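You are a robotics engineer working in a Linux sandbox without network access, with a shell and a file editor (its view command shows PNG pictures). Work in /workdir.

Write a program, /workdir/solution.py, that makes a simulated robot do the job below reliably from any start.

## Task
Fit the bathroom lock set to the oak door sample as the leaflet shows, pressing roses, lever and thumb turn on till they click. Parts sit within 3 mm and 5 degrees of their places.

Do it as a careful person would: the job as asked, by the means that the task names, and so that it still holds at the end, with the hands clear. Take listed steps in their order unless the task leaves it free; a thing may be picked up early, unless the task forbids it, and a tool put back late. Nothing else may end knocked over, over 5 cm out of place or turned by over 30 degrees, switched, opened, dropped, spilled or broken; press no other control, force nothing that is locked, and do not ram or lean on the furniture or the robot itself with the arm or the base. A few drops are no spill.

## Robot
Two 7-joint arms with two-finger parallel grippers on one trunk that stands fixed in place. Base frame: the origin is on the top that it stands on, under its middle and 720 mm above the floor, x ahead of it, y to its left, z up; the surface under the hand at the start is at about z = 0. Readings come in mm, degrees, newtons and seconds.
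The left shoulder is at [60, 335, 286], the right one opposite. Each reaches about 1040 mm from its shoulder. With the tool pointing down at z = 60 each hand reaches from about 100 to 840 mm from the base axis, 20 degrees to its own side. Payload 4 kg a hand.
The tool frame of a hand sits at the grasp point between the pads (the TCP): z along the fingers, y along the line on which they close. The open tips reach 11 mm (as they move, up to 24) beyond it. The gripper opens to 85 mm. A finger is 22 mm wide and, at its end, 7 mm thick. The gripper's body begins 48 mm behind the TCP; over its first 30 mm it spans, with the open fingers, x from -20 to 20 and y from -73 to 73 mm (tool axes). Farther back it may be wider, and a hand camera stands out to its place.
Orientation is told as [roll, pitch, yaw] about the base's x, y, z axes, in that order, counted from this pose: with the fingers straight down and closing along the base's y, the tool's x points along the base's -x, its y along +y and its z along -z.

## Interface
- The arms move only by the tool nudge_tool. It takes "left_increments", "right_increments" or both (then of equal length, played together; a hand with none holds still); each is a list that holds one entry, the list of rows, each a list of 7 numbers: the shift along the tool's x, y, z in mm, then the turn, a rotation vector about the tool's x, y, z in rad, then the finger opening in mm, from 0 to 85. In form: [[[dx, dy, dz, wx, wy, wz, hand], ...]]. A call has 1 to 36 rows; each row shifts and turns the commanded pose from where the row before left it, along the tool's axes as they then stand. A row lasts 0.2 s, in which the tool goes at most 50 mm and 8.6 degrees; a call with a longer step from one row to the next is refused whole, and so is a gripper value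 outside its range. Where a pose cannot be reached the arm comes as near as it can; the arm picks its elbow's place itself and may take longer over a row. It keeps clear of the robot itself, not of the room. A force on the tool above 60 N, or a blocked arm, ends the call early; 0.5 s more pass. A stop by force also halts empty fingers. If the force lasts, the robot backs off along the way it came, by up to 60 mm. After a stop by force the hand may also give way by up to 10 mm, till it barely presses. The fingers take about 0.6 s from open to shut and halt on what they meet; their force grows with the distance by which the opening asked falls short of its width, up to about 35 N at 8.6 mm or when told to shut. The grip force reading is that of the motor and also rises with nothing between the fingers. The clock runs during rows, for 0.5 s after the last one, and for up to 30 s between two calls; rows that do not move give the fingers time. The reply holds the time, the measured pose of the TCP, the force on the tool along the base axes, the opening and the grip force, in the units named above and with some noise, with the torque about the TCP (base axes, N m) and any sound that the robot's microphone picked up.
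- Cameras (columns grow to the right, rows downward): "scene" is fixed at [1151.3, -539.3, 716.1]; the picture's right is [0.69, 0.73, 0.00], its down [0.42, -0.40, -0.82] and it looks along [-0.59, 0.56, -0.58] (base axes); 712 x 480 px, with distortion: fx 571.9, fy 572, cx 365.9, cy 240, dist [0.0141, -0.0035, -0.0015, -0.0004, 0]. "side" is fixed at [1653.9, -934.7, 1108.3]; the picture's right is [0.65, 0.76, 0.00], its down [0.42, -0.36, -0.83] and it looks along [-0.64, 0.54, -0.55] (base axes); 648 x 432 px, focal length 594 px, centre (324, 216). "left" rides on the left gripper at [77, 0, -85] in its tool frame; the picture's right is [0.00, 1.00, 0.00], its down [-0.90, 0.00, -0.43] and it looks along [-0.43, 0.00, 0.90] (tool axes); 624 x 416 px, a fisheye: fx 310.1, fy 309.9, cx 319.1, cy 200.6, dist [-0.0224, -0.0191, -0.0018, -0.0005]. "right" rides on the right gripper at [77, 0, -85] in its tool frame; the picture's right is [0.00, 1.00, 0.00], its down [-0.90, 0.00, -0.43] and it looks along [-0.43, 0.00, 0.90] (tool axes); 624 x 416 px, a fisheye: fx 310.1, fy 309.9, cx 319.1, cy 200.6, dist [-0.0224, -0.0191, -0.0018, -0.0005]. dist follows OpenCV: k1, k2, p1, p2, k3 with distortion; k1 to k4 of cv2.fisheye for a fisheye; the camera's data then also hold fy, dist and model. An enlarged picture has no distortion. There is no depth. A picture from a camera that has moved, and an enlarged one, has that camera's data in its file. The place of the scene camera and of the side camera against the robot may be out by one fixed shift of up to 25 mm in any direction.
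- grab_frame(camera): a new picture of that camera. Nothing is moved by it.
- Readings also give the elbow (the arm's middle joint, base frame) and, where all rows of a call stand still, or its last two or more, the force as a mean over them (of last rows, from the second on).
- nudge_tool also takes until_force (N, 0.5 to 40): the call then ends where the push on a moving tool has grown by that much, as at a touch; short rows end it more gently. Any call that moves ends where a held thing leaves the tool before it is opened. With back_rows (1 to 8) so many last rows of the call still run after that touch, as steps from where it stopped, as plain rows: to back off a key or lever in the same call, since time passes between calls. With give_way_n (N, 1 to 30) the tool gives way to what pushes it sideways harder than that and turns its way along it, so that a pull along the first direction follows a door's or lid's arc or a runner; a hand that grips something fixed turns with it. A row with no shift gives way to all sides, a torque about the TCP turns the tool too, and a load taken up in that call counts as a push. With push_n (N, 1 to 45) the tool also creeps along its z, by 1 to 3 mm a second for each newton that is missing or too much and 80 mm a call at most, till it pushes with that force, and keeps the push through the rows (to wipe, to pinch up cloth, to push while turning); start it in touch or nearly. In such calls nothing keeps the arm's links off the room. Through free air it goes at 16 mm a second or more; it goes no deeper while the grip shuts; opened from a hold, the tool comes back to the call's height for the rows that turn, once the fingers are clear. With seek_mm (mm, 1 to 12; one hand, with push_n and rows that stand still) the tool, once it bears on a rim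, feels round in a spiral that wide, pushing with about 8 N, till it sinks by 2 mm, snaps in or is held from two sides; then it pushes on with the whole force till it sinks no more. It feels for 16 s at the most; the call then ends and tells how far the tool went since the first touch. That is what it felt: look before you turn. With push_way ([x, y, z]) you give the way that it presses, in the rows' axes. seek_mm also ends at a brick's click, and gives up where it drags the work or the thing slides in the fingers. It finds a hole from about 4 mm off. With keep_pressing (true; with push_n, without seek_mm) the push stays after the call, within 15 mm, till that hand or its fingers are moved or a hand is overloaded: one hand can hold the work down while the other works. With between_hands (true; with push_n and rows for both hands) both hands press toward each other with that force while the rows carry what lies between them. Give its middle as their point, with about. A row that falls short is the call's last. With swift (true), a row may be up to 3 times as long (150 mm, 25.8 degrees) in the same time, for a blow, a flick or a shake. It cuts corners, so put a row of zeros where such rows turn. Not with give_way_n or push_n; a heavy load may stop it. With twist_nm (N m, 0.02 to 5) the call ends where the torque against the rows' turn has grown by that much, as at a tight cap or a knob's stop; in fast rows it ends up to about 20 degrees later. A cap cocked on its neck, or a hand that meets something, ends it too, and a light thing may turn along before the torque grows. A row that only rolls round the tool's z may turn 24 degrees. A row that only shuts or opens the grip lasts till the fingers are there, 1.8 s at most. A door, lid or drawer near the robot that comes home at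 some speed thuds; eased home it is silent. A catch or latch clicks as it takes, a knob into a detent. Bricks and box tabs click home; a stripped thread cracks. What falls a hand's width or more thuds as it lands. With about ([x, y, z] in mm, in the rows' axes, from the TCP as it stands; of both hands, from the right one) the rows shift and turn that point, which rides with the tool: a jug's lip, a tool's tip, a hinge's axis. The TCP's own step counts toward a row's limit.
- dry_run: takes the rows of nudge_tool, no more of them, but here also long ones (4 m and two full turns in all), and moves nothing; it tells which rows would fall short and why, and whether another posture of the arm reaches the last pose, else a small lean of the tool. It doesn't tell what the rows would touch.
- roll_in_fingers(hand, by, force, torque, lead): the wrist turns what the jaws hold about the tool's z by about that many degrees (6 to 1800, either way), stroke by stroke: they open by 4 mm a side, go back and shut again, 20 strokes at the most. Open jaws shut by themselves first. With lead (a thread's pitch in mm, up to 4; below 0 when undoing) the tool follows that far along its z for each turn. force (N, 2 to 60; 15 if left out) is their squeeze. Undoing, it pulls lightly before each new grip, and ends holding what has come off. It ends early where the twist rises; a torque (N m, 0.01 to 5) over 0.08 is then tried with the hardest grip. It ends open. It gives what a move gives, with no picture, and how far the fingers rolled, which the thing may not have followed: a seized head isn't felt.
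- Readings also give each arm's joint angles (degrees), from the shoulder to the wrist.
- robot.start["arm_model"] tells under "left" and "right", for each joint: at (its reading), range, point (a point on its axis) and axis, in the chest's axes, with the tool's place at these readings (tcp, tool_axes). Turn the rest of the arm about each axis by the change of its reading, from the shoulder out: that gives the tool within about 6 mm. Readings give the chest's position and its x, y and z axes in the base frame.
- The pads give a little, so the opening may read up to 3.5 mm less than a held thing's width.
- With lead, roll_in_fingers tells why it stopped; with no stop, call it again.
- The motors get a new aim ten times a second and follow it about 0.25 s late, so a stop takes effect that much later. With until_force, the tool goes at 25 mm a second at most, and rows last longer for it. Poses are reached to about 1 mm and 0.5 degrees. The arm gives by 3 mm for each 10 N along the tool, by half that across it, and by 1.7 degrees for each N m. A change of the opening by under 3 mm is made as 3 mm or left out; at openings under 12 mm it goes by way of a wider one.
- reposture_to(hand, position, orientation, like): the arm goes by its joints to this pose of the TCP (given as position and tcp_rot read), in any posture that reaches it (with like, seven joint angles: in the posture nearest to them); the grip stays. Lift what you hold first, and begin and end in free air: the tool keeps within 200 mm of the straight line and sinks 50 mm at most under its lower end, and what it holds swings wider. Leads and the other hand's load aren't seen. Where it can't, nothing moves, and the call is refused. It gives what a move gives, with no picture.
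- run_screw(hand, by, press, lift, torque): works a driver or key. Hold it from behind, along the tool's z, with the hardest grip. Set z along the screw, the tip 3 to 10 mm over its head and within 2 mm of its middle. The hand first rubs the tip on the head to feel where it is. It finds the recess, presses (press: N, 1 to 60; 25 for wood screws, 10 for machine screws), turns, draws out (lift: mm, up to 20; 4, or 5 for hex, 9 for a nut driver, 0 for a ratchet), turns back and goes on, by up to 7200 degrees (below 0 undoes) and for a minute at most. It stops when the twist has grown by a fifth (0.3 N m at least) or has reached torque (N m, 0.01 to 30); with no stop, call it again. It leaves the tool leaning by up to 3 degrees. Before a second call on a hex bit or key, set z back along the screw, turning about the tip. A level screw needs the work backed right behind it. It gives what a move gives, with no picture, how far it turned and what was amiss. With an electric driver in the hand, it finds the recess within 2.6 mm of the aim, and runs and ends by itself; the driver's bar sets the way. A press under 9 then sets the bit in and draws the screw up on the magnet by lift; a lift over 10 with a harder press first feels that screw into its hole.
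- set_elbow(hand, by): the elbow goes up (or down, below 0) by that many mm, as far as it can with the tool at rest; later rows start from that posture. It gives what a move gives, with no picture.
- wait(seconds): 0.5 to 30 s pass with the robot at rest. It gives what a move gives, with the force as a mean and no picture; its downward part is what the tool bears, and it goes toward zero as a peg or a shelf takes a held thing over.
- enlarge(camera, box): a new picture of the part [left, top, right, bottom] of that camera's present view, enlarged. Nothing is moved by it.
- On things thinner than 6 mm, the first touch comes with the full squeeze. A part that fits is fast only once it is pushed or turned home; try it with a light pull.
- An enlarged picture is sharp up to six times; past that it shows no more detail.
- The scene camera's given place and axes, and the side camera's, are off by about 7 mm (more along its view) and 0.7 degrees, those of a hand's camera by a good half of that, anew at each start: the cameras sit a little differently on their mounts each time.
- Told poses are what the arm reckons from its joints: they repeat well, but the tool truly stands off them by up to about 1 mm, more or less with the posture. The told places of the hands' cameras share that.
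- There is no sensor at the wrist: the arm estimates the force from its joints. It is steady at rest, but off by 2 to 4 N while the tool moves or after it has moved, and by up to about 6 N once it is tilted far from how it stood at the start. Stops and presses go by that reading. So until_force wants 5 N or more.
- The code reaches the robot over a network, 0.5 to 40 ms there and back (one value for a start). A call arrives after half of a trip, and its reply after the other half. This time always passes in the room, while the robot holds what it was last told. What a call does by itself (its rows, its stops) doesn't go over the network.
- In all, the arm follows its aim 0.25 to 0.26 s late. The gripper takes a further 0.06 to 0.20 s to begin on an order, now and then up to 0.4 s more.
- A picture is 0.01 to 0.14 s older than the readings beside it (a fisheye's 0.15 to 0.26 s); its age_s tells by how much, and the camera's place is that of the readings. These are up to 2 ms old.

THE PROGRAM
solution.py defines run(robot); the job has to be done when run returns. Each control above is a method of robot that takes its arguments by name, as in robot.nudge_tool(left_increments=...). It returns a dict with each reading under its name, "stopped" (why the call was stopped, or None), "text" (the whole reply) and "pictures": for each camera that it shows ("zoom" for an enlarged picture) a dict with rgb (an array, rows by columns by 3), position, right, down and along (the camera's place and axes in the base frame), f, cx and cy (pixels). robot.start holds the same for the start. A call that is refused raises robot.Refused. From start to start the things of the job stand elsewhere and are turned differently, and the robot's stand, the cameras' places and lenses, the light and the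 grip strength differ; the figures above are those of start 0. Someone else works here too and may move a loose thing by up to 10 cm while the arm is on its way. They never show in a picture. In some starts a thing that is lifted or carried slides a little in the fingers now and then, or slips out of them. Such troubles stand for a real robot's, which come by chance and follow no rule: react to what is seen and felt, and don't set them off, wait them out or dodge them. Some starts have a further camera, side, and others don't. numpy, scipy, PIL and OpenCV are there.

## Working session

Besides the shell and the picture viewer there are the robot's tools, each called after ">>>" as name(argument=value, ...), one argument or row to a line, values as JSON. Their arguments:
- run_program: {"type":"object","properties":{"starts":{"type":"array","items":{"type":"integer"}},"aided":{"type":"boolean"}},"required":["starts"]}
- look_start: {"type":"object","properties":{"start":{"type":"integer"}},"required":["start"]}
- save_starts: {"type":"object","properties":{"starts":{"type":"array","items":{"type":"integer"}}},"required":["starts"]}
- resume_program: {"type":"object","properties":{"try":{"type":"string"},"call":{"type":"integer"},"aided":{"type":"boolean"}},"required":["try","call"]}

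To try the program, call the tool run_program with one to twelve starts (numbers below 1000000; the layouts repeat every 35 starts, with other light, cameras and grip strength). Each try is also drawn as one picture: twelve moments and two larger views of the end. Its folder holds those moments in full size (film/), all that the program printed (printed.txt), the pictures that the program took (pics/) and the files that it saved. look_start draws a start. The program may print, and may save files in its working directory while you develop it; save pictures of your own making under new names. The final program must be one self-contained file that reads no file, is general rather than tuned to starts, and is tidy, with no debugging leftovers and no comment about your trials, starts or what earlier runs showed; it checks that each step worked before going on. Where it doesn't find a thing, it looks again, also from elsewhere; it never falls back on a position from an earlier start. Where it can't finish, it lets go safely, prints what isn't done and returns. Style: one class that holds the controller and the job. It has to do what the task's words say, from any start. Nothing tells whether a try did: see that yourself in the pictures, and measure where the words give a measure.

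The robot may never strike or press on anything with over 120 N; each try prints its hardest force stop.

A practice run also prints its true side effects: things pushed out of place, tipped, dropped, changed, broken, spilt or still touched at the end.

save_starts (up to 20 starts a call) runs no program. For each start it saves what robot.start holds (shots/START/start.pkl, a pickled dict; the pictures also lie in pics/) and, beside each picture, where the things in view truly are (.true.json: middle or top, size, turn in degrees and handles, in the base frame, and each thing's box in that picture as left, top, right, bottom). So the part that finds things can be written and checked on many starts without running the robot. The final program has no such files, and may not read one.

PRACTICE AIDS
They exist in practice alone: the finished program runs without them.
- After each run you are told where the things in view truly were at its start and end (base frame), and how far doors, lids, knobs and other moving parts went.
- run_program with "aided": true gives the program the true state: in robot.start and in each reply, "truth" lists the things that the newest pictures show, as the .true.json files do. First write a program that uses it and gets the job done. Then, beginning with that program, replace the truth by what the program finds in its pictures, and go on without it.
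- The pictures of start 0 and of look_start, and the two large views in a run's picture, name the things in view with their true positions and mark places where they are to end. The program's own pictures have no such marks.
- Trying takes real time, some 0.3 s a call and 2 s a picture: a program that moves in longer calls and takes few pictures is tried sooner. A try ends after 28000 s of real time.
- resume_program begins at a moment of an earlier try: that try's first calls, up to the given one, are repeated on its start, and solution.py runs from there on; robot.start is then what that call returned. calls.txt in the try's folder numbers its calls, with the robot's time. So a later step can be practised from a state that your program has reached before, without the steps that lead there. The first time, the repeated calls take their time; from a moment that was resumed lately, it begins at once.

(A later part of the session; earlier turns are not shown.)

```bash
cd /workdir; cat src/10_geom.py src/20_models.py src/25_kin.py
```

```text
from collections import namedtuple
from contextlib import suppress
from functools import lru_cache
from itertools import product
from types import SimpleNamespace

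import cv2
import numpy as np
from scipy.spatial.transform import Rotation

X, Y, Z = np.eye(3)
inv = np.linalg.inv
norm = np.linalg.norm


# ---------------------------------------------------------------- poses (4 x 4, mm)

def unit(v):
    v = np.asarray(v, float)
    return v / np.maximum(norm(v, axis=-1, keepdims=True), 1e-9)


def pose(position=(0, 0, 0), axes=np.eye(3)):
    m = np.eye(4)
    m[:3, :3], m[:3, 3] = axes, position
    return m


def shift(x=0.0, y=0.0, z=0.0):
    return pose((x, y, z))


def turn(axis, degrees):
    return pose(axes=cv2.Rodrigues(unit(axis) * np.radians(degrees))[0])


def twist(six):
    """A pose from a shift in mm and a rotation vector in degrees."""
    return pose(six[:3], cv2.Rodrigues(np.radians(six[3:6]))[0])


def untwist(m):
    return np.r_[m[:3, 3], Rotation.from_matrix(m[:3, :3]).as_rotvec(degrees=True)]


def euler_angles(m):
    """Roll, pitch and yaw in degrees."""
    yaw = np.degrees(np.arctan2(m[1, 0], m[0, 0]))
    rest = turn(Z, -yaw) @ m
    return np.degrees([np.arctan2(-rest[1, 2], rest[1, 1]), np.arctan2(-rest[2, 0], rest[0, 0]), np.radians(yaw)]).tolist()


def frame(position, z, y):
    """The pose with that z axis and its y axis as near to y as can be."""
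    z = unit(z)
    x = unit(np.cross(y, z))
    return pose(position, np.c_[x, np.cross(z, x), z])


def moved(m, points):
    return np.asarray(points, float) @ m[:3, :3].T + m[:3, 3]


def carried(poses, points):
    """The points under each of many poses."""
    return np.asarray(points, float) @ poses[..., :3, :3].swapaxes(-1, -2) + poses[..., None, :3, 3]


def apart(a, b):
    """Distance and angle between two poses."""
    six = untwist(inv(a) @ b)
    return norm(six[:3]), norm(six[3:])


# ---------------------------------------------------------------- solids and their edges

Solid = namedtuple('Solid', 'frame half fillet round')


def box(xs, ys, zs, fillet=0.0):
    bounds = np.array([xs, ys, zs], float)
    return Solid(pose(bounds.mean(1)), np.ptp(bounds, axis=1) / 2, fillet, False)


def rod(a, b, radius, fillet=0.0):
    a, b = np.array(a, float), np.array(b, float)
    across = Y if abs(unit(b - a)[1]) < 0.9 else X
    half = np.array([radius, radius, norm(b - a) / 2])
    return Solid(frame((a + b) / 2, b - a, across), half, fillet, True)


def placed(m, solids):
    return [s._replace(frame=m @ s.frame) for s in solids]


def distance(solids, points):
    """Signed distance from each point to the nearest of the solids."""
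    points = np.asarray(points, np.float32)
    nearest = np.full(points.shape[:-1], 1e4, np.float32)
    flat = points.reshape(-1, 3).T
    for s in solids:
        back = inv(s.frame).astype(np.float32)
        q = np.abs(back[:3, :3] @ flat + back[:3, 3:])
        if s.round:
            q = np.stack([np.hypot(q[0], q[1]), q[2]])
        q -= (s.half[-len(q):, None] - s.fillet).astype(np.float32)
        d = np.sqrt((np.maximum(q, 0) ** 2).sum(0)) + np.minimum(q.max(0), 0) - s.fillet
        nearest = np.minimum(nearest, d.reshape(nearest.shape))
    return nearest


def clearance(solids, points, horizon=70.0):
    """Like distance, but it stops counting at the horizon and so can skip far solids."""
    flat = np.reshape(points, (-1, 3))
    low, high = flat.min(0) - horizon, flat.max(0) + horizon
    near = [s for s in solids
            if (np.abs(s.frame[:3, 3] - (low + high) / 2) < np.abs(s.frame[:3, :3]) @ s.half + (high - low) / 2).all()]
    return np.minimum(distance(near, points), horizon)


def balls(solids, size):
    """Rows of centre and radius, of balls that cover the solids."""
    found = []
    for s in solids:
        counts = np.ceil(2 * s.half / size).astype(int)
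        counts[:2] = 1 if s.round else counts[:2]
        cell = s.half / counts
        centres = np.array(list(product(*(c * np.arange(1 - n, n, 2) for c, n in zip(cell, counts)))))
        found.append(np.c_[moved(s.frame, centres), np.full(len(centres), norm(cell[s.round:]))])
    return np.concatenate(found)


def hidden(solids, points, eye, start=0.8):
    """Which points have one of the solids between them and the eye."""
    blocked = np.zeros(len(points), bool)
    for s in solids:
        back = inv(s.frame)
        p = moved(back, points)
        d = moved(back, eye) - p
        length = norm(d, axis=1)
        d = np.where(np.abs(d) < 1e-6, 1e-6, d) / length[:, None]
        half = s.half - 0.1 - 0.35 * s.fillet
        a, b = (-half - p) / d, (half - p) / d
        near, far = np.minimum(a, b).max(1), np.maximum(a, b).min(1)
        if s.round:
            dd, pd = (d[:, :2] ** 2).sum(1), (p[:, :2] * d[:, :2]).sum(1)
            inside = pd ** 2 - dd * ((p[:, :2] ** 2).sum(1) - half[0] ** 2)
            root = np.sqrt(np.maximum(inside, 0))
            near, far = np.maximum(near, (-pd - root) / dd), np.minimum(far, (-pd + root) / dd)
        blocked |= np.maximum(near, start) < np.minimum(far, length)
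    return blocked


def skin(solids, step):
    """Points on the outside of the solids and their normals."""
    found = []
    for s in solids:
        grid = [np.linspace(-h, h, int(np.ceil(2 * h / step)) + 1) for h in s.half]
        if s.round:
            p = np.array([(r * np.cos(a), r * np.sin(a), z) for r in np.arange(s.half[0], 0, -step)
                          for a in np.linspace(0, 2 * np.pi, max(6, int(7 * r / step)), endpoint=False)
                          for z in (grid[2] if r == s.half[0] else grid[2][[0, -1]])])
        else:
            faces = [np.meshgrid(*(g[[0, -1]] if i == k else g for i, g in enumerate(grid))) for k in range(3)]
            p = np.unique(np.concatenate([np.reshape(f, (3, -1)).T for f in faces]), axis=0)
        p = moved(s.frame, p)
        d = distance([s], p)
        normal = unit(np.stack([distance([s], p + e) - distance([s], p - e) for e in 0.2 * np.eye(3)], 1))
        found.append(np.c_[p - normal * d[:, None], normal])
    found = np.concatenate(found)
    return found[distance(solids, found[:, :3]) > -0.05]


# An edge sample is a row: point, tangent, the two neighbouring normals, radius.
# With a radius it lies on the axis of a rounded surface and shows only as an outline.

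def line(a, b, n1, n2, radius=0.0, step=1.5):
    a, b = np.array(a, float), np.array(b, float)
    count = max(3, int(norm(b - a) / step))
    at = (np.arange(count) + 1) / (count + 1)
    return np.c_[a + at[:, None] * (b - a), np.tile(np.r_[unit(b - a), n1, n2, radius], (count, 1))]


def circle(centre, normal, radius, rim=False, step=1.5):
    """A circle on a face; a rim also shows when only the wall below it does."""
    axes = frame(centre, normal, Y if abs(normal[1]) < 0.9 else X)[:3, :3]
    a = np.linspace(0, 2 * np.pi, max(12, int(2 * np.pi * radius / step)), endpoint=False)
    out = np.c_[np.cos(a), np.sin(a), 0 * a] @ axes.T
    face = np.tile(normal, (len(a), 1))
    return np.c_[centre + radius * out, np.cross(normal, out), face, out if rim else face, 0 * a]


def rectangle(centre, u, v, step=1.5):
    """A rectangle with the half sides u and v on the face whose normal is u x v."""
    n = unit(np.cross(u, v))
    c = [centre + a * u + b * v for a, b in ((-1, -1), (1, -1), (1, 1), (-1, 1))]
    return np.concatenate([line(c[i - 1], c[i], n, n, step=step) for i in range(4)])


def edges_of(s, step=1.5):
    inner = s.half - s.fillet
    if s.round:
        parts = [line(-inner[2] * Z, inner[2] * Z, 0 * Z, 0 * Z, s.half[0], step / 2)]
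        if not s.fillet:
            parts += [circle(k * s.half[2] * Z, k * Z, s.half[0], True, step) for k in (1, -1)]
    else:
        parts = []
        for i, j, k in product(range(3), (1, -1), (1, -1)):
            along, n1, n2 = np.roll(np.eye(3), -i, 0) * [[1], [j], [k]]
            middle = (n1 + n2) * inner
            parts.append(line(middle - along * inner, middle + along * inner, n1, n2, s.fillet, step))
    rows = np.concatenate(parts)
    rows[:, :12] = (rows[:, :12].reshape(-1, 3) @ s.frame[:3, :3].T).reshape(-1, 12)
    rows[:, :3] += s.frame[:3, 3]
    return rows


def visible_edges(model, eye, screens=()):
    """Points and tangents of the model's edges as seen from the eye (all in the model's axes)."""
    p, t, n1, n2 = (model.edges[:, i:i + 3] for i in (0, 3, 6, 9))
    radius = model.edges[:, 12]
    sight = unit(eye - p)
    side = unit(np.cross(t, sight))
    wedge = n1 + n2
    alternate = 1 - 2 * (np.arange(len(p)) % 2)
    side *= np.where(wedge.any(1), np.sign((side * wedge).sum(1)), alternate)[:, None]
    outline = np.minimum((side * n1).sum(1), (side * n2).sum(1)) >= 0
    facing = np.maximum((sight * n1).sum(1), (sight * n2).sum(1)) > 0.12
    keep = np.where(radius > 0, outline, facing) & (np.abs((sight * t).sum(1)) < 0.97)
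    p = p + radius[:, None] * side
    index = np.flatnonzero(keep)
    index = index[~hidden(list(model.solids) + list(screens), p[index], eye)]
    return p[index], t[index], index


# ---------------------------------------------------------------- the things, measured in mm
# Door axes: origin on the table under the middle of the mortised edge, y into the door.

DOOR_TOP, MORTISE_Z, BACKSET, ROSE_TOP = 66.0, 44.0, 57.0, 75.0
LATCH_X, BOLT_X, LUG_X = -45.0, 40.0, 19.0
HALF_TURN = [np.eye(4), turn(Z, 180)]
FIRM = (20, 30, 40)


def shape(solids, edges, **more):
    points = skin(solids, 3.0 if max(s.half.max() for s in solids) < 80 else 12.0)
    middle = (points[:, :3].min(0) + points[:, :3].max(0)) / 2
    arms = np.sqrt(points[:, :3].var(0).sum() - points[:, :3].var(0))
    return SimpleNamespace(solids=solids, edges=np.concatenate(edges), points=points[:, :3], normals=points[:, 3:],
                           middle=middle, arms=arms, radius=norm(points[:, :3] - middle, axis=1).max(), **more)


def door_shape():
    body = box((-100, 100), (0, 130), (22, DOOR_TOP))
    edges = [edges_of(body, 3)]
    for x, recess in ((LATCH_X, 29.3), (BOLT_X, 22.8)):
        edges += [circle(np.array([x + dx, BACKSET, DOOR_TOP]), Z, r, step=1)
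                  for dx, r in ((0, 7.7), (LUG_X, 3.05), (-LUG_X, 3.05))]
        edges.append(rectangle(np.array([x, 0, MORTISE_Z]), recess * X, 13.25 * Z, 3))
    return shape([body], edges)


def tube_shape(plate, tongue, tongue_fillet, ring, square, colour):
    """Latch or bolt: origin in the middle of the faceplate's front, y along the body."""
    solids = [box((-10, 10), (3, 73), (-8, 8)), box((-plate, plate), (0, 3), (-12.5, 12.5), 0.8),
              box((-8, 8), (-tongue, 1), (-5.5, 5.5), tongue_fillet)]
    edges = [edges_of(s, 1.2) for s in solids]
    for up in (1, -1):
        follower = np.array([0, BACKSET, 8.0 * up])
        edges += [circle(follower, up * Z, 8.15, step=0.8), circle(follower, up * Z, ring, step=1.2),
                  rectangle(follower, up * square * X, square * Y, 1.0)]
    return shape(solids, edges, colour=colour, lean=25, way=Y, depth=73, nose=73 * Y, symmetries=[np.eye(4), turn(Y, 180)],
                 pushed=(24, (0, -11, -6), (12,)))


def spindle_shape(half, length, colour):
    """Origin in the middle of the lower end."""
    bar = box((-half, half), (-half, half), (0, length))
    symmetries = [flip @ turn(Z, a) for flip in (np.eye(4), shift(z=length) @ turn(X, 180)) for a in range(0, 360, 90)]
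    return shape([bar], [edges_of(bar, 0.8)], colour=colour, lean=180, way=-Z, depth=54, nose=0 * Z, symmetries=symmetries)


def rose_shape():
    """Origin in the middle of the underside, the two lugs along x."""
    disc = rod((0, 0, 0), (0, 0, 8), 26)
    lugs = [rod((x, 0, -9), (x, 0, 0), 2.75) for x in (-LUG_X, LUG_X)]
    faces = [circle(9 * Z, Z, 25, step=1.2), circle(9 * Z, Z, 8.45, step=0.8), circle(0 * Z, -Z, 8.45, step=0.8)]
    rose = shape([disc] + lugs, [edges_of(disc, 1.5)] + faces, colour='steel', lean=30, way=-Z, depth=28, nose=0 * Z,
                 symmetries=HALF_TURN, pushed=(28, (0, 0, 9), FIRM))
    solid = norm(rose.points[:, :2], axis=1) > 8.5
    rose.points, rose.normals = rose.points[solid], rose.normals[solid]
    rose.lugs = SimpleNamespace(solids=rose.solids, edges=np.concatenate([edges_of(s, 0.7) for s in lugs]))
    return rose


def socket_parts(square, hub_radius, hub_top):
    solids = [rod((0, 0, 1), (0, 0, 5), 8), rod((0, 0, 5), (0, 0, hub_top), hub_radius)]
    edges = [edges_of(s, 1.0) for s in solids]
    return solids, edges + [circle(0 * Z, -Z, 7.1, step=1.0), rectangle(0 * Z, square * Y, square * X, 0.5)]


def lever_shape():
    """Origin in the mouth of the socket, the grip along y."""
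    solids, edges = socket_parts(4.35, 10.5, 27)
    bend = [(0, 10 - 10 * np.cos(a), 30.5 + 10 * np.sin(a)) for a in np.radians([0, 30, 60, 90])]
    spine = [(0, 0, 27)] + bend + [(0, 115, 40.5)]
    for a, b in zip(spine, spine[1:]):
        solids.append(rod(a, b, 9))
        edges.append(line(a, b, 0 * Z, 0 * Z, 9, 0.7))
    return shape(solids, edges + [circle(np.array(spine[-1]), Y, 9, True, 1.0)], colour='steel', lean=180,
                 way=-Z, depth=22, nose=0 * Z, symmetries=[np.eye(4)], pushed=(0, (0, 4, 49.5), FIRM))


def thumb_turn_shape():
    """Origin in the mouth of the socket, the wing along y."""
    solids, edges = socket_parts(3.4, 11.5, 18)
    wing = box((-4.5, 4.5), (-18, 18), (16, 33), 3)
    return shape(solids + [wing], edges + [edges_of(wing, 0.6)], colour='steel', lean=180,
                 way=-Z, depth=14, nose=0 * Z, symmetries=HALF_TURN, pushed=(0, (0, 0, 33), FIRM))


def leaflet_shape():
    """The stand is a tent; its printed side faces -y."""
    foot, ridge, back = np.array([0, -96.0, 0]), np.array([0, 38.0, 265]), np.array([0, 96.0, 0])
    sheets = [Solid(frame((a + b) / 2, b - a, X), np.array([1, 210, norm(b - a) / 2]), 0.0, False)
              for a, b in ((foot, ridge), (back, ridge))]
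    sheets += [box((-210, 210), (-96 + 0.5 * z, 96 - 0.22 * z), (0, z)) for z in (60, 120, 180)]
    return shape(sheets, [rectangle((foot + ridge) / 2 + 1.2 * Z, 210 * X, (ridge - foot) / 2, 4)])


DOOR, LEAFLET = door_shape(), leaflet_shape()
BOARDS = [box((-355, -155), (-30, 95), (0, 6)), box((155, 355), (-50, 105), (0, 14))]
PLINTH = box((-125, 125), (10, 130), (0, 22))
RACKS = BOARDS + [box((-340, -310), (-15, 81), (6, 26)), box((-274, -260), (0, 60), (6, 14)),
                  box((-194, -180), (0, 60), (6, 14)), box((318, 342), (66, 82), (14, 45)),
                  box((262, 268), (-18, -12), (14, 26)), box((326, 334), (-24, -16), (14, 26))]
FIXTURES = DOOR.solids + [PLINTH] + RACKS
STATION = shape(DOOR.solids + BOARDS + [PLINTH], [DOOR.edges] + [edges_of(s, 6) for s in BOARDS + [PLINTH]])
LADDER = [box((-300, 300), (376, 824), (-700, 200)), box((-258, 258), (376, 392), (180, 324))] + [
    Solid(frame((281 * k, 600, 175), (-0.28 * k, 0, 1), Y), np.array([depth, width, 930]), 0.0, False)
    for k in (1, -1) for depth, width in ((29, 222), (44, 195))]
WORKTOP = box((-520, 560), (-400, 335), (-50, 50))
TABLE = box((-2000, 2000), (-2000, 2000), (-100, 0))
LEAFLET_ZONE = box((40, 600), (105, 380), (0, 270))
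SHAPES = {'latch': tube_shape(28.5, 11, 2.5, 6.2, 4.5, 'steel'), 'bolt': tube_shape(22, 2, 0.6, 4.8, 3.5, 'brass'),
          'thick spindle': spindle_shape(4, 80, 'steel'), 'thin spindle': spindle_shape(3, 72, 'brass'),
          'rose': rose_shape(), 'lever': lever_shape(), 'thumb turn': thumb_turn_shape()}
SPINDLE_RACK = {'thick spindle': shift(-325, 65, 6), 'thin spindle': shift(-325, 0, 6)}
SEATS = {'latch': shift(LATCH_X, 0, MORTISE_Z), 'bolt': shift(BOLT_X, 0, MORTISE_Z),
         'thick spindle': shift(LATCH_X, BACKSET, 12), 'thin spindle': shift(BOLT_X, BACKSET, 12),
         'first rose': shift(LATCH_X, BACKSET, DOOR_TOP), 'second rose': shift(BOLT_X, BACKSET, DOOR_TOP),
         'lever': shift(LATCH_X, BACKSET, 70), 'thumb turn': shift(BOLT_X, BACKSET, 70)}
TUBES, CLICKING = ('latch', 'bolt'), ('first rose', 'second rose', 'lever', 'thumb turn')


def shape_of(name):
    return SHAPES['rose' if name.endswith('rose') else name]


# The robot: its mast and arm columns in the base frame, a hand in the tool frame.

DOWN = np.diag([-1.0, 1.0, -1.0, 1.0])
MAST = [rod((0, 0, 0), (0, 0, 50), 47), box((-100, 68), (-30, 30), (45, 128)), rod((5, 0, 100), (-200, 0, 900), 20)]
ARM_RADIUS, OPEN = 50.0, 85.0


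def tip_reach(gap):
    """How far the fingertips stand beyond the grasp point."""
    return np.sqrt(57.5 ** 2 - (gap / 2 - 5.7) ** 2) - 33.1


@lru_cache
def fingers(gap):
    tip, solids = tip_reach(gap), []
    for k in (1, -1):
        def span(a, b):
            return sorted((k * (gap / 2 + a), k * (gap / 2 + b)))
        solids += [box((-11, 11), span(0, 7.5), (tip - 38, tip)), box((-9, 9), span(7, 14), (tip - 40, tip - 6)),
                   box((-19, 19), span(2, 16), (tip - 52, tip - 37)),
                   rod((0, k * (gap / 2 + 21), tip - 47), (0, k * (53 + gap / 11), -62 - 0.3 * gap), 12)]
        solids += [rod((x, k * (gap / 2 + 8), tip - 44), (x, k * 13, -77), 7) for x in (-12, 12)]
    return solids


PALM = [box((-20, 20), (-42, 42), (-98, -62)), rod((0, 0, -95), (0, 0, -200), 39), box((62, 92), (-13, 13), (-110, -79)),
        box((35, 65), (-8, 8), (-118, -96)), box((-53, -26), (-18, 18), (-118, -78)), box((30, 74), (-46, 46), (-162, -126))]



@lru_cache
def hand_balls(gap):
    return balls(fingers(gap) + PALM, 27)


@lru_cache
def hand_skin(gap):
    """Points on a hand: fine on the fingers' ends, coarser farther back."""
    fine, coarse = skin(fingers(gap), 4)[:, :3], skin(fingers(gap) + PALM, 13)[:, :3]
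    return np.concatenate([fine[fine[:, 2] > tip_reach(gap) - 26], coarse[coarse[:, 2] <= tip_reach(gap) - 26]])


# ---------------------------------------------------------------- arm kinematics (degrees)

def arm_chain(model, chest):
    axes = unit(model['axis'])
    cross = np.array([np.cross(np.eye(3), a) for a in axes])
    low, high = np.array(model['range']).T
    tool_axes = Rotation.from_matrix(np.array(model['tool_axes']).T).as_matrix()
    return SimpleNamespace(zero=np.array(model['at']), axes=axes, points=np.add(model['point'], chest), cross=cross,
                           square=cross @ cross, low=low, high=high, tool=pose(np.add(model['tcp'], chest), tool_axes))


def forward(chain, q):
    """Tool poses, joint points and joint axes for many postures."""
    angle = np.radians(q - chain.zero)[:, :, None, None]
    turns = np.eye(3) + np.sin(angle) * chain.cross + (1 - np.cos(angle)) * chain.square
    m = np.tile(np.eye(4), (len(q), 1, 1))
    points, axes = np.empty((2, len(q), 7, 3))
    for i in range(7):
        points[:, i] = m[:, :3, :3] @ chain.points[i] + m[:, :3, 3]
        axes[:, i] = m[:, :3, :3] @ chain.axes[i]
        m[:, :3, :3] = m[:, :3, :3] @ turns[:, i]
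        m[:, :3, 3] = points[:, i] - m[:, :3, :3] @ chain.points[i]
    return m @ chain.tool, points, axes


def limit_room(chain, q):
    return np.minimum(q - chain.low, chain.high - q)


def inverse(chain, goals, q, rounds=30, comfort=True):
    """Postures that reach the goals from the seeds q, and which of them got there.
    With comfort, the spare freedom lifts the elbow and keeps the joints off their ends."""
    q = np.array(q, float)
    for k in range(rounds + 1):
        tool, points, axes = forward(chain, q)
        spin = Rotation.from_matrix(goals[..., :3, :3] @ tool[:, :3, :3].transpose(0, 2, 1))
        error = np.c_[(goals[..., :3, 3] - tool[:, :3, 3]) / 300, spin.as_rotvec()]
        if k == rounds:
            return q, (norm(error, axis=1) < 0.004) & (limit_room(chain, q).min(1) > 3)
        jt = np.concatenate([np.cross(axes, tool[:, None, :3, 3] - points) / 300, axes], 2)
        wish = np.zeros_like(q)
        if comfort and 4 < k < rounds - 5:
            inward = np.sign(chain.low + chain.high - 2 * q)
            wish = 0.45 * inward * np.clip(1 - limit_room(chain, q) / 35, 0, 1.2) ** 2
            wish[:, :3] += np.cross(axes[:, :3], points[:, 3:4] - points[:, :3])[:, :, 2] / 900
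        j = jt.transpose(0, 2, 1)
        step = wish + (jt @ np.linalg.solve(j @ jt + 5e-4 * np.eye(6), error[..., None] - j @ wish[..., None]))[..., 0]
        q += np.degrees(step / np.maximum(1, np.abs(step).max(1, keepdims=True) / 0.6))
        q[:, 3] = np.maximum(q[:, 3], 6)
        if comfort:
            q = (q + 180) % 360 - 180


def seeds(chain, goals, now):
    """For each goal: the present posture, and elbow-up ones with the wrist bent either way."""
    wrist = goals[:, :3, 3] - 310 * goals[:, :3, 2] - chain.points[0]
    heading = np.degrees(np.arctan2(wrist[:, 1], wrist[:, 0])) * chain.axes[0, 2]
    found = [np.tile(now, (len(goals), 1))]
    for swing, bend in ((0, 60), (0, -60), (35, 60), (-35, 60)):
        found.append(np.tile([0.0, 25, swing, 95, 0, bend, 0], (len(goals), 1)))
        found[-1][:, 0] = heading - 0.7 * swing * chain.axes[0, 2] * chain.axes[2, 2] / abs(chain.axes[2, 2])
    return np.stack(found, 1)


def strain(chain, q):
    """How awkward postures are: joints near their ends, a stretched arm, a low or swung elbow."""
    _, points, _ = forward(chain, q)
    shoulder, elbow, wrist = points[:, 1], points[:, 3], points[:, 5]
    flat = np.abs(unit(np.cross(elbow - shoulder, wrist - shoulder))[:, 2])
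    ends = (np.clip(1 - limit_room(chain, q) / 28, 0, 1) ** 2).sum(1)
    return 5 * ends + 1.5 * flat ** 2 + np.clip((330 - elbow[:, 2]) / 60, 0, None) + (np.abs(q[:, 4]) > 130)


def arm_balls(points):
    """Centres of balls that cover upper arm, forearm and wrist, from the joint points."""
    chain = [(1, 3, 6), (3, 5, 6), (5, 6, 3)]
    return np.concatenate([points[:, a, None] + np.linspace(0, 1, n + 1)[1:, None]
                           * (points[:, b] - points[:, a])[:, None] for a, b, n in chain], 1)


def between(a, b, step=45.0, degrees=8.0):
    """Poses on the straight way from a (left out) to b."""
    spin = untwist(inv(a) @ b)[3:]
    way = b[:3, 3] - a[:3, 3]
    count = int(max(1, np.ceil(norm(way) / step), np.ceil(norm(spin) / degrees)))
    return [pose(way * k / count) @ a @ twist(np.r_[0, 0, 0, spin * k / count]) for k in range(1, count + 1)]


def follow(chain, q, start, goal):
    """The postures in which straight moves from the start poses leave the arm, and which can be made."""
    count = len(between(start[0], goal[0], 30))
    spin = Rotation.from_matrix(goal[:, :3, :3] @ start[:, :3, :3].swapaxes(1, 2)).as_rotvec()
    good = np.ones(len(q), bool)
    for share in np.arange(1, count + 1) / count:
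        step = start + share * (goal - start)
        step[:, :3, :3] = Rotation.from_rotvec(share * spin).as_matrix() @ start[:, :3, :3]
        q, reached = inverse(chain, step, q, 3, False)
        good &= reached
    return q, good
```

```bash
cd /workdir; cat src/30_vision.py src/35_find.py src/40_parts.py
```

```text
# ---------------------------------------------------------------- pictures

def as_view(picture, camera):
    """A picture with the pose of its camera (x right, y down, z along)."""
    lens = picture['dist'] if picture.get('model') == 'fisheye' else None
    return SimpleNamespace(rgb=picture['rgb'], camera=camera, f=float(picture['f']), lens=lens, blurs={},
                           centre=np.array([picture['cx'], picture['cy']], float), screens=[], slack=0.4)


def told_camera(picture):
    return frame(picture['position'], picture['along'], picture['down'])


def pixels(view, points):
    """Pixels of points that are given in the camera's axes."""
    if view.lens is None:
        return view.centre + view.f * points[..., :2] / np.maximum(points[..., 2:], 1e-3)
    angle = np.minimum(np.arccos(unit(points)[..., 2:]), 1.4)
    return view.centre + view.f * unit(points[..., :2]) * angle * np.polyval([*view.lens[::-1], 1], angle ** 2)


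def project(view, points):
    return pixels(view, moved(inv(view.camera), points))


def rays(view, uv):
    return np.concatenate([(uv - view.centre) / view.f, np.ones_like(uv[..., :1])], -1)


def within(view, uv, margin=2):
    return ((uv > margin) & (uv < np.array(view.rgb.shape[1::-1]) - 1 - margin)).all(-1)


def sample(image, uv):
    flat = uv.reshape(-1, uv.shape[-2], 2).astype(np.float32)
    values = cv2.remap(image, flat, None, cv2.INTER_LINEAR, borderMode=cv2.BORDER_REPLICATE)
    return values.reshape(uv.shape[:-1] + image.shape[2:])


def blurred(view, level):
    """Brightness and two colour differences, smoothed for steps of 2 ** level pixels."""
    if level not in view.blurs:
        mix = np.array([[0.33, 0.34, 0.33], [1.2, -1.2, 0.0], [0.0, 0.9, -0.9]], np.float32)
        view.blurs[level] = cv2.GaussianBlur(view.rgb.astype(np.float32) @ mix.T, (0, 0), 0.7 * 2 ** level)
    return view.blurs[level]


def find_edges(model, view, to_camera, reach, screens=()):
    """Looks across each visible edge, reach mm to either side, for the step in the picture."""
    screens = placed(inv(to_camera) @ inv(view.camera), [*view.screens, *screens])
    p, t, index = visible_edges(model, inv(to_camera)[:3, 3], screens)
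    c = moved(to_camera, p)
    uv = pixels(view, c)
    keep = within(view, uv, 5) & (c[:, 2] > 20)
    if keep.sum() < 4:
        return None
    p, t, c, uv = p[keep], t[keep], c[keep], uv[keep]
    along = unit(pixels(view, c + 0.1 * t @ to_camera[:3, :3].T) - uv)
    across = along[:, ::-1] * [1, -1]
    span = max(reach * view.f / np.median(c[:, 2]), 2.5)
    level = int(np.clip(np.round(np.log2(span / 9)), 0, 3))
    step = 0.5 * 2 ** level
    count = int(span / step) + 3
    offsets = step * np.arange(-count, count + 1)
    grid = uv[:, None] + offsets[:, None] * across[:, None]
    image = blurred(view, level)
    middle, before, after = (sample(image, grid + k * 4 * step * along[:, None]) for k in (0, -1, 1))
    profile = (middle + before + after) / 3
    slope = norm(profile[:, 4:] - profile[:, :-4], axis=2)
    oblique = norm(after - before, axis=2)[:, 2:-2]
    slope = np.maximum(slope - 0.3 * oblique, 0) / (0.5 + profile[:, 2:-2, 0] / 240)
    a, b, d = slope[:, :-2], slope[:, 1:-1], slope[:, 2:]
    peak = (b >= a) & (b > d) & (b > 3)
    at = offsets[3:-3] + step * (a - d) / (2 * np.minimum(a - 2 * b + d, -1e-6)) * peak
    strength = np.where(peak, b / (b + 14), 0)
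    planes = unit(np.cross(rays(view, uv), rays(view, uv + along)))
    slide = -(planes[:, :2] * across).sum(1) * c[:, 2] / view.f
    return SimpleNamespace(points=p, planes=planes, offsets=at * slide[:, None], strength=strength,
                           index=index[keep], pixel=np.median(c[:, 2]) / view.f, uv=uv)


def fit(model, views, place, spread, reaches=(3, 1.5, 0.8), screens=()):
    """Finds the numbers x, expected within the spread, for which the model's edges best match
    the views. place(x, view) gives the model's pose in the view's camera. Each view may also
    be off by its slack. Returns x and how well the edges matched (0 to 1)."""
    count = len(spread)
    prior = np.r_[spread, [v.slack for v in views for _ in 'xy']] ** -2.0
    x = np.zeros(len(prior))

    def posed(x, k):
        return shift(*x[count + 2 * k:count + 2 * k + 2]) @ place(x[:count], views[k])

    match = 0.0
    for reach in reaches:
        last = [(k, e) for k, v in enumerate(views) if (e := find_edges(model, v, posed(x, k), reach, screens))]
        for width in reach * np.array([0.8, 0.55, 0.4, 0.3, 0.22]):
            normal, gradient, hits = np.diag(prior), prior * x, []
            for k, e in last:
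                m = posed(x, k)
                rows = (e.planes[:, :, None] * np.c_[e.points, np.ones(len(e.points))][:, None]).reshape(-1, 12)
                misses = (rows @ m[:3].ravel())[:, None] + e.offsets
                soft = max(width, 0.9 * e.pixel)
                votes = e.strength / (1 + (misses / soft) ** 2) ** 2
                best = votes.argmax(1)[:, None]
                miss, vote = (np.take_along_axis(a, best, 1)[:, 0] for a in (misses, votes))
                columns = np.r_[:count, count + 2 * k, count + 2 * k + 1]
                steps = 1e-3 * np.eye(len(x))[columns]
                jacobian = rows @ np.array([(posed(x + s, k) - m)[:3].ravel() / 1e-3 for s in steps]).T
                weighted = jacobian.T * vote / (1.5 * soft) ** 2
                normal[np.ix_(columns, columns)] += weighted @ jacobian
                gradient[columns] += weighted @ miss
                hits.append(vote)
            x -= np.linalg.solve(normal, gradient)
            match = float(np.concatenate(hits).mean()) if hits else 0.0
    return x[:count], match


def fit_pose(model, views, guess, spread=(5, 5, 5, 8, 8, 8), reaches=(3, 1.5, 0.8), screens=()):
    """The model's pose near the guess; the spread is along its own axes, about its middle."""
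    middle = pose(model.middle)
    before, after = guess @ middle, inv(middle)
    x, match = fit(model, views, lambda x, v: inv(v.camera) @ before @ twist(x) @ after, spread, reaches, screens)
    return before @ twist(x) @ after, match


# ---------------------------------------------------------------- finding the fixed things

def ramp(value, low, high):
    return np.clip((value - low) / (high - low), 0, 1)


def ground(xs, ys, z, step):
    x, y = np.meshgrid(np.arange(*xs, step), np.arange(*ys, step))
    return np.dstack([x, y, np.full(x.shape, float(z))])


def log_colours(view):
    """Log brightness, redness and yellowness of each pixel."""
    r, g, b = np.moveaxis(np.log(cv2.GaussianBlur(view.rgb.astype(np.float32), (0, 0), 1.0) + 8), 2, 0)
    return np.dstack([(r + g + b) / 3, r - g, g - b])


def tones(view):
    """The log colours counted from the table's, which is the commonest reddish one."""
    image = log_colours(view)
    uv = project(view, ground((100, 800), (-350, 350), 0, 8).reshape(-1, 3))
    uv = uv[within(view, uv)]
    values = sample(image, uv[None])[0] if len(uv) > 50 else image[::5, ::5].reshape(-1, 3)
    values = values[values[:, 0] >= min(np.log(50), np.median(values[:, 0]))]
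    hue = values[:, 1] - values[:, 2]
    return image - np.median(values[hue >= np.percentile(hue, 65)], 0)


def likeness(tone, middle, spread):
    return np.exp(-0.5 * (((tone - np.float32(middle)) / np.float32(spread)) ** 2).sum(-1))


def find_station(views, near=None):
    """A rough pose of the door, from its wooden top, its two boards and the table round them."""
    step, corner = 8, np.array([-400, -900])
    local = ground((-416, 417), (-416, 417), 0, step)
    surfaces = ((DOOR_TOP, (0.55, -0.07, 0.10), (0.25, 0.05, 0.06)), (10, (0.5, -0.11, 0.19), (0.28, 0.05, 0.07)),
                (0, (0.0, 0.0, 0.0), (0.3, 0.05, 0.05)))
    layers = np.zeros((3, 225, 225), np.float32)
    for view in views:
        tone = tones(view)
        for layer, (height, middle, spread) in zip(layers, surfaces):
            uv = project(view, ground((corner[0], 1400), (corner[1], 900), height, step))
            layer += sample(likeness(tone, middle, spread), uv) * within(view, uv)
    places = ground((corner[0], 1400), (corner[1], 900), 0, step)
    if near is None:
        headings, allowed = range(0, 360, 3), norm(places - (350, 0, 0), axis=2) < 550
    else:
        headings, allowed = heading_of(near) + np.arange(-10, 11, 2), norm(places - near[:3, 3], axis=2) < 75
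    best = (-np.inf, None)
    for heading in headings:
        turned = moved(turn(Z, -heading), local)
        to_door, to_boards = distance(DOOR.solids, turned + 40 * Z), distance(BOARDS, turned + 3 * Z)
        masks = to_door < 0, to_boards < 0, (0 < to_boards) & (to_boards < 40) & (to_door > 30)
        score = sum(cv2.filter2D(layer, -1, np.float32(mask / mask.sum()), borderType=cv2.BORDER_CONSTANT)
                    for layer, mask in zip(layers, masks)) * allowed
        if score.max() > best[0]:
            best = score.max(), pose(places.reshape(-1, 3)[score.argmax()]) @ turn(Z, heading)
    return best[1]


def heading_of(m):
    return np.degrees(np.arctan2(m[1, 0], m[0, 0]))


def find_leaflet(views, door):
    """The pose of the leaflet's stand, from its white face, and how well its edges match."""
    rim = LEAFLET.edges[::6, :3]
    outward = unit(rim - rim.mean(0))
    poses = np.array([door @ shift(x, y) @ turn(Z, a)
                      for x in range(200, 450, 10) for y in range(170, 320, 10) for a in range(-12, 13, 3)])
    score = np.zeros(len(poses))
    for view in views:
        tone = tones(view)
        white = ramp(tone[..., 0], 0.3, 0.6) * ramp(-tone[..., 1], 0.12, 0.2) * ramp(-tone[..., 2], -0.08, 0.0)
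        inner, outer = (project(view, carried(poses, rim + k * outward)) for k in (-9, 14))
        score += ((sample(white, inner) - sample(white, outer)) * within(view, inner) * within(view, outer)).sum(1)
    guess = poses[score.argmax()]
    return fit_pose(LEAFLET, views, guess, (15, 15, 1, 0.3, 0.3, 4), (12, 6, 3))


# ---------------------------------------------------------------- finding the loose parts

SURE = 0.47


def floor_at(door, points):
    """The height of what a part lies on there, the low boards aside."""
    return DOOR_TOP * (distance(DOOR.solids, moved(inv(door), points) * (1, 1, 0) + 40 * Z) < 0)


def read_metal(view, door, furniture):
    """Adds maps to the view: for steel and for brass, the evidence for and against it in each pixel.
    Pixels whose background is not plain table or board count neither way."""
    size = view.rgb.shape[1::-1]
    coarse = (size[0] // 5, size[1] // 5)
    uv = (np.dstack(np.meshgrid(*map(np.arange, coarse))) + 0.5) * size / coarse - 0.5
    eye, sights = view.camera[:3, 3], rays(view, uv.reshape(-1, 2)) @ view.camera[:3, :3].T
    spots, above = (eye + sights * (eye[2] - z) / np.maximum(-sights[:, 2:], 1e-3) for z in (6, DOOR_TOP + 9))
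    on_door = floor_at(door, above) > 0
    spots[on_door] = above[on_door]
    local = moved(inv(door), spots)
    known = (distance([WORKTOP], local) < 0) | on_door
    large = [s for s in furniture if s.half.min() > 10.5 or s.half.max() > 150] + view.screens
    known[known] = ~hidden(large, spots[known], eye, -8)
    to_board = distance(BOARDS, local - 3 * Z)
    near_board = (to_board < 16) | on_door | hidden(RACKS, local, moved(inv(door), eye))
    _, red, yellow = np.moveaxis(log_colours(view), 2, 0)

    def usual(image, where, otherwise):
        values = cv2.resize(image, coarse, interpolation=cv2.INTER_AREA).ravel()[known & where]
        return np.median(values) if len(values) > 60 else otherwise

    def spread_out(values, operation):
        return cv2.resize(operation(np.float32(values).reshape(coarse[::-1]), np.ones((3, 3))), size)

    warmth = min(usual(red + yellow, ~near_board, 0.38), usual(red + yellow, to_board < -2, 0.38))
    table = usual(yellow, ~near_board, 0.15)
    board = usual(yellow, to_board < -2, table + 0.3)
    lit = ramp(view.rgb.max(2), 40, 70)
    steel = ramp(warmth - red - yellow, 0.08, 0.21) * lit
    brass = ramp(yellow - spread_out(np.where(near_board, board, table), cv2.dilate), 0.13, 0.3) * lit
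    weight = spread_out(known, cv2.erode)[..., None]
    view.metal = {name: np.float32(np.dstack([m, 1 - m]) * weight) for name, m in (('steel', steel), ('brass', brass))}
    return view


def edge_distances(view):
    """For eight directions, each pixel's distance from a faint and from a clear edge that runs that way."""
    if 'edges' not in view.blurs:
        image = blurred(view, 0.5)
        dx, dy = (cv2.Sobel(image, -1, *d) / (0.5 + image[..., :1] / 240) for d in ((1, 0), (0, 1)))
        strongest = (dx ** 2 + dy ** 2).argmax(2)[..., None]
        dx, dy = (np.take_along_axis(d, strongest, 2)[..., 0] for d in (dx, dy))
        heading = np.arctan2(dx, -dy) * 8 / np.pi
        found = [cv2.Canny(np.int16(dx), np.int16(dy), 0.7 * level, level, L2gradient=True) > 0 for level in (22, 70)]
        view.blurs['edges'] = np.array([np.dstack([
            cv2.distanceTransform(np.uint8(~(edges & (np.abs((heading - k + 4) % 8 - 4) < 1.1))), cv2.DIST_L2, 3)
            for edges in found]) for k in range(8)], np.float16)
    return view.blurs['edges']


def metal_spots(views, door, colour):
    """Patches of the worktop where the views agree on seeing that metal, the clearest first."""
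    grid = moved(door, ground(*((c - h, c + h) for c, h in zip(WORKTOP.frame[:2, 3], WORKTOP.half)), 0, 3))
    grid[..., 2] = floor_at(door, grid)
    best = np.zeros(grid.shape[:2], np.float32)
    for height in (12, 20, 30):
        seen = np.zeros(grid.shape[:2] + (2,), np.float32)
        for view in views:
            uv = project(view, grid + height * Z)
            seen += sample(view.metal[colour], uv) * within(view, uv)[..., None]
        best = np.maximum(best, cv2.GaussianBlur(seen[..., 0] / (seen.sum(2) + 0.3), (0, 0), 1.5))
    count, labels = cv2.connectedComponents(np.uint8(best > 0.3))
    blobs = sorted((labels == k for k in range(1, count)), key=lambda blob: -best[blob].sum())
    return [grid[blob] for blob in blobs if blob.sum() >= 8]


def aspects(model):
    """What shows of the model from all round: edge points, their tangents, face points, their normals."""
    if not hasattr(model, 'aspects'):
        k = np.arange(200) + 0.5
        sights = np.c_[np.cos(2.4 * k), np.sin(2.4 * k), 0 * k] * np.sqrt(1 - (1 - k / 100) ** 2)[:, None] + (1 - k / 100)[:, None] * Z
        tables, areas = [], []
        for sight in sights:
            p, t, _ = visible_edges(model, model.middle + 300 * sight)
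            flat = model.points @ frame(0 * Z, sight, X + 0.37 * Y)[:3, :3]
            order = np.argsort(-flat[:, 2] - 2 * model.normals @ sight)
            shown = order[np.unique(np.floor(flat[order, :2] / 3.5) @ (1, 1000), return_index=True)[1]]
            edge, face = (np.linspace(0, n - 1, 90).astype(int) for n in (len(p), len(shown)))
            tables.append([p[edge], t[edge], model.points[shown[face]], model.normals[shown[face]]])
            areas.append(len(shown))
        model.aspects = sights, np.float32(tables), np.array(areas) / max(areas)
    return model.aspects


def agreement(model, views, poses, blur):
    """How well the model in each pose agrees with the views, in edges and in colour, give or take blur mm.
    Sides that lack the colour count little against it, since they mirror the table."""
    sights, tables, areas = aspects(model)
    middles, total = moved_by_each(poses, model.middle), np.zeros(len(poses))
    for view in views:
        to_eye = view.camera[:3, 3] - middles
        aspect = ((to_eye[:, None] @ poses[:, :3, :3])[:, 0] @ sights.T).argmax(1)
        scale = view.f / norm(to_eye.mean(0))
        to_camera = np.float32(inv(view.camera) @ poses)
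        turned = (tables[aspect].reshape(len(poses), -1, 3) @ to_camera[:, :3, :3].swapaxes(1, 2)).reshape(len(poses), 4, -1, 3)
        edge, face = (turned[:, i] + to_camera[:, None, :3, 3] for i in (0, 2))
        uv, ahead, inner = (np.float32(view.centre) + np.float32(view.f) * p[..., :2] / p[..., 2:] for p in (edge, edge + turned[:, 1], face))
        heading = np.rint(np.arctan2(ahead[..., 1] - uv[..., 1], ahead[..., 0] - uv[..., 0]) * 8 / np.pi).astype(int) % 8
        column, row = (np.clip(uv[..., i] + 0.5, 0, view.rgb.shape[1 - i] - 1).astype(int) for i in (0, 1))
        misses = np.float32(edge_distances(view)[heading, row, column]) / max(blur * scale, 1.2)
        key = model.colour, round(blur * scale / 2 + 0.5)
        if key not in view.blurs:
            view.blurs[key] = cv2.GaussianBlur(view.metal[model.colour], (0, 0), key[1])
        seen = cv2.remap(view.blurs[key], inner, None, cv2.INTER_LINEAR)
        upward = np.clip(0.25 + turned[:, 3] @ np.float32(view.camera[2, :3]), 0.1, 1)
        total += (1 / (1 + misses ** 2)).mean((1, 2)) + 0.6 * areas[aspect] * (seen[..., 0] - upward * seen[..., 1]).mean(1)
    lowest = (poses[:, 2, :3] @ model.points[::5].T).min(1) + poses[:, 2, 3]
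    return total / len(views) - 0.01 * np.maximum(np.minimum(np.abs(lowest - 9), np.abs(lowest - 9 - DOOR_TOP)) - 10, 0)


def moved_by_each(poses, point):
    return poses[:, :3, :3] @ point + poses[:, :3, 3]


def likely_poses(model, views, spots, random, lean):
    """Poses over the spots that agree best with the views, climbed to from random ones, unlike each other."""
    count = 4000
    upward = random.uniform(np.cos(np.radians(lean)), 1, count)
    angles = np.c_[random.uniform(0, 2 * np.pi, count), np.arccos(upward), random.uniform(0, 2 * np.pi, count)]
    turns = Rotation.from_euler('ZYZ', angles).as_matrix()
    middles = (spots[random.integers(len(spots), size=count)] + spots[random.integers(len(spots), size=count)]) / 2
    middles[:, 2] += random.uniform(0, 14, count) - ((model.points[::7] - model.middle) @ turns[:, 2].T).min(0)

    def as_poses():
        poses = np.tile(np.eye(4), (len(turns), 1, 1))
        poses[:, :3, :3], poses[:, :3, 3] = turns, middles - turns @ model.middle
        return poses

    best = np.argsort(-agreement(model, views, as_poses(), 6))
    for keep, blur, step in ((300, 5, 5), (200, 4, 4), (150, 3, 3), (120, 2.5, 2.5), (100, 2, 2), (80, 1.5, 1.5), (60, 1.2, 1), (40, 1, 0.7)):
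        turns, middles = np.repeat(turns[best[:keep]], 12, 0), np.repeat(middles[best[:keep]], 12, 0)
        noise = random.normal(0, step, (keep, 12, 6)) * (random.random((keep, 12, 6)) < 0.5)
        noise[:, 0] = 0
        noise = noise.reshape(-1, 6)
        turns = turns @ Rotation.from_rotvec(noise[:, 3:] / model.arms).as_matrix()
        middles = middles + noise[:, :3] * (1, 1, 0.6)
        toppled = turns[:, 2, 2] < np.cos(np.radians(min(lean + 10, 180)))
        scores = (agreement(model, views, as_poses(), blur) - toppled).reshape(keep, 12)
        best = (np.arange(keep) * 12 + scores.argmax(1))[np.argsort(-scores.max(1))]
    found = []
    for m in as_poses()[best]:
        if all(unlike(model, m, other) > 2.5 for other in found):
            found.append(m)
    return found


def unlike(model, a, b):
    """How far the model's surface in one pose stands out of the model in the other."""
    return float(np.percentile(distance(model.solids, moved(inv(a) @ b, model.points[::5])), 97))


def settle(model, views, guess, furniture=(), reaches=(4, 2, 1, 0.7)):
    """Fits the edges near the guess; gives how well the model then agrees with the views, and its pose."""
    m, match = fit_pose(model, views, guess, (5, 5, 5, 10, 10, 10), reaches, furniture)
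    return (match + agreement(model, views, m[None], 0.8)[0]) / 2, m


def search(model, views, spots, random, furniture, lean=None, tries=6):
    guesses = likely_poses(model, views, spots, random, lean or model.lean)
    return max((settle(model, views, m, furniture) for m in guesses[:tries]), key=lambda found: found[0])


def clearest(views, point, count=3):
    """The views that show the surroundings of the point best."""
    ring, worth = point + 25 * np.array([X, -X, Y, -Y, 0 * Z]), []
    for view in views:
        uv = project(view, ring)
        seen = sample(view.metal['steel'], uv[None])[0].sum(1) * within(view, uv, 20)
        worth.append(seen.mean() * min(1.3, view.f / norm(point - view.camera[:3, 3])))
    return [views[k] for k in np.argsort(worth)[::-1][:count] if worth[k] > 0.2]


def identify(names, known, views, door, furniture, random, tumbled):
    """Poses for the named parts. Distinctive shapes go first; each takes the patches that it explains."""
    patches = {colour: metal_spots(views, door, colour) for colour in ('steel', 'brass')}
    found, tried = dict(known), {}
    for name in sorted(names, key=lambda n: (n in SPINDLE_RACK, n == 'thumb turn', n == 'lever', n == 'latch')):
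        model, best = shape_of(name), (SURE - 0.2 * (name in SPINDLE_RACK), None)
        taken = [s for n, m in found.items() for s in placed(m, shape_of(n).solids)]
        for k, patch in enumerate(patches[model.colour]):
            patch = patch[np.min([distance(taken, patch + z * Z) for z in (10, 25, 45)], 0) > 10]
            seen_by = clearest(views, patch.mean(0) + 15 * Z) if len(patch) > len(model.points) / 18 else None
            if not seen_by:
                continue
            key = id(model), k, len(patch)
            if key not in tried:
                leans = {model.lean, 180 if tumbled else model.lean}
                score, m = max((search(model, seen_by, patch, random, furniture, lean, 4) for lean in leans), key=lambda entry: entry[0])
                covered = np.min([distance(placed(m, model.solids), patch + z * Z) for z in (10, 25)], 0) < 12
                tried[key] = score - 0.15 * (1 - covered.mean()), m
            best = max(best, tried[key], key=lambda entry: entry[0])
        if best[1] is not None:
            found[name] = best[1]
    return found
```

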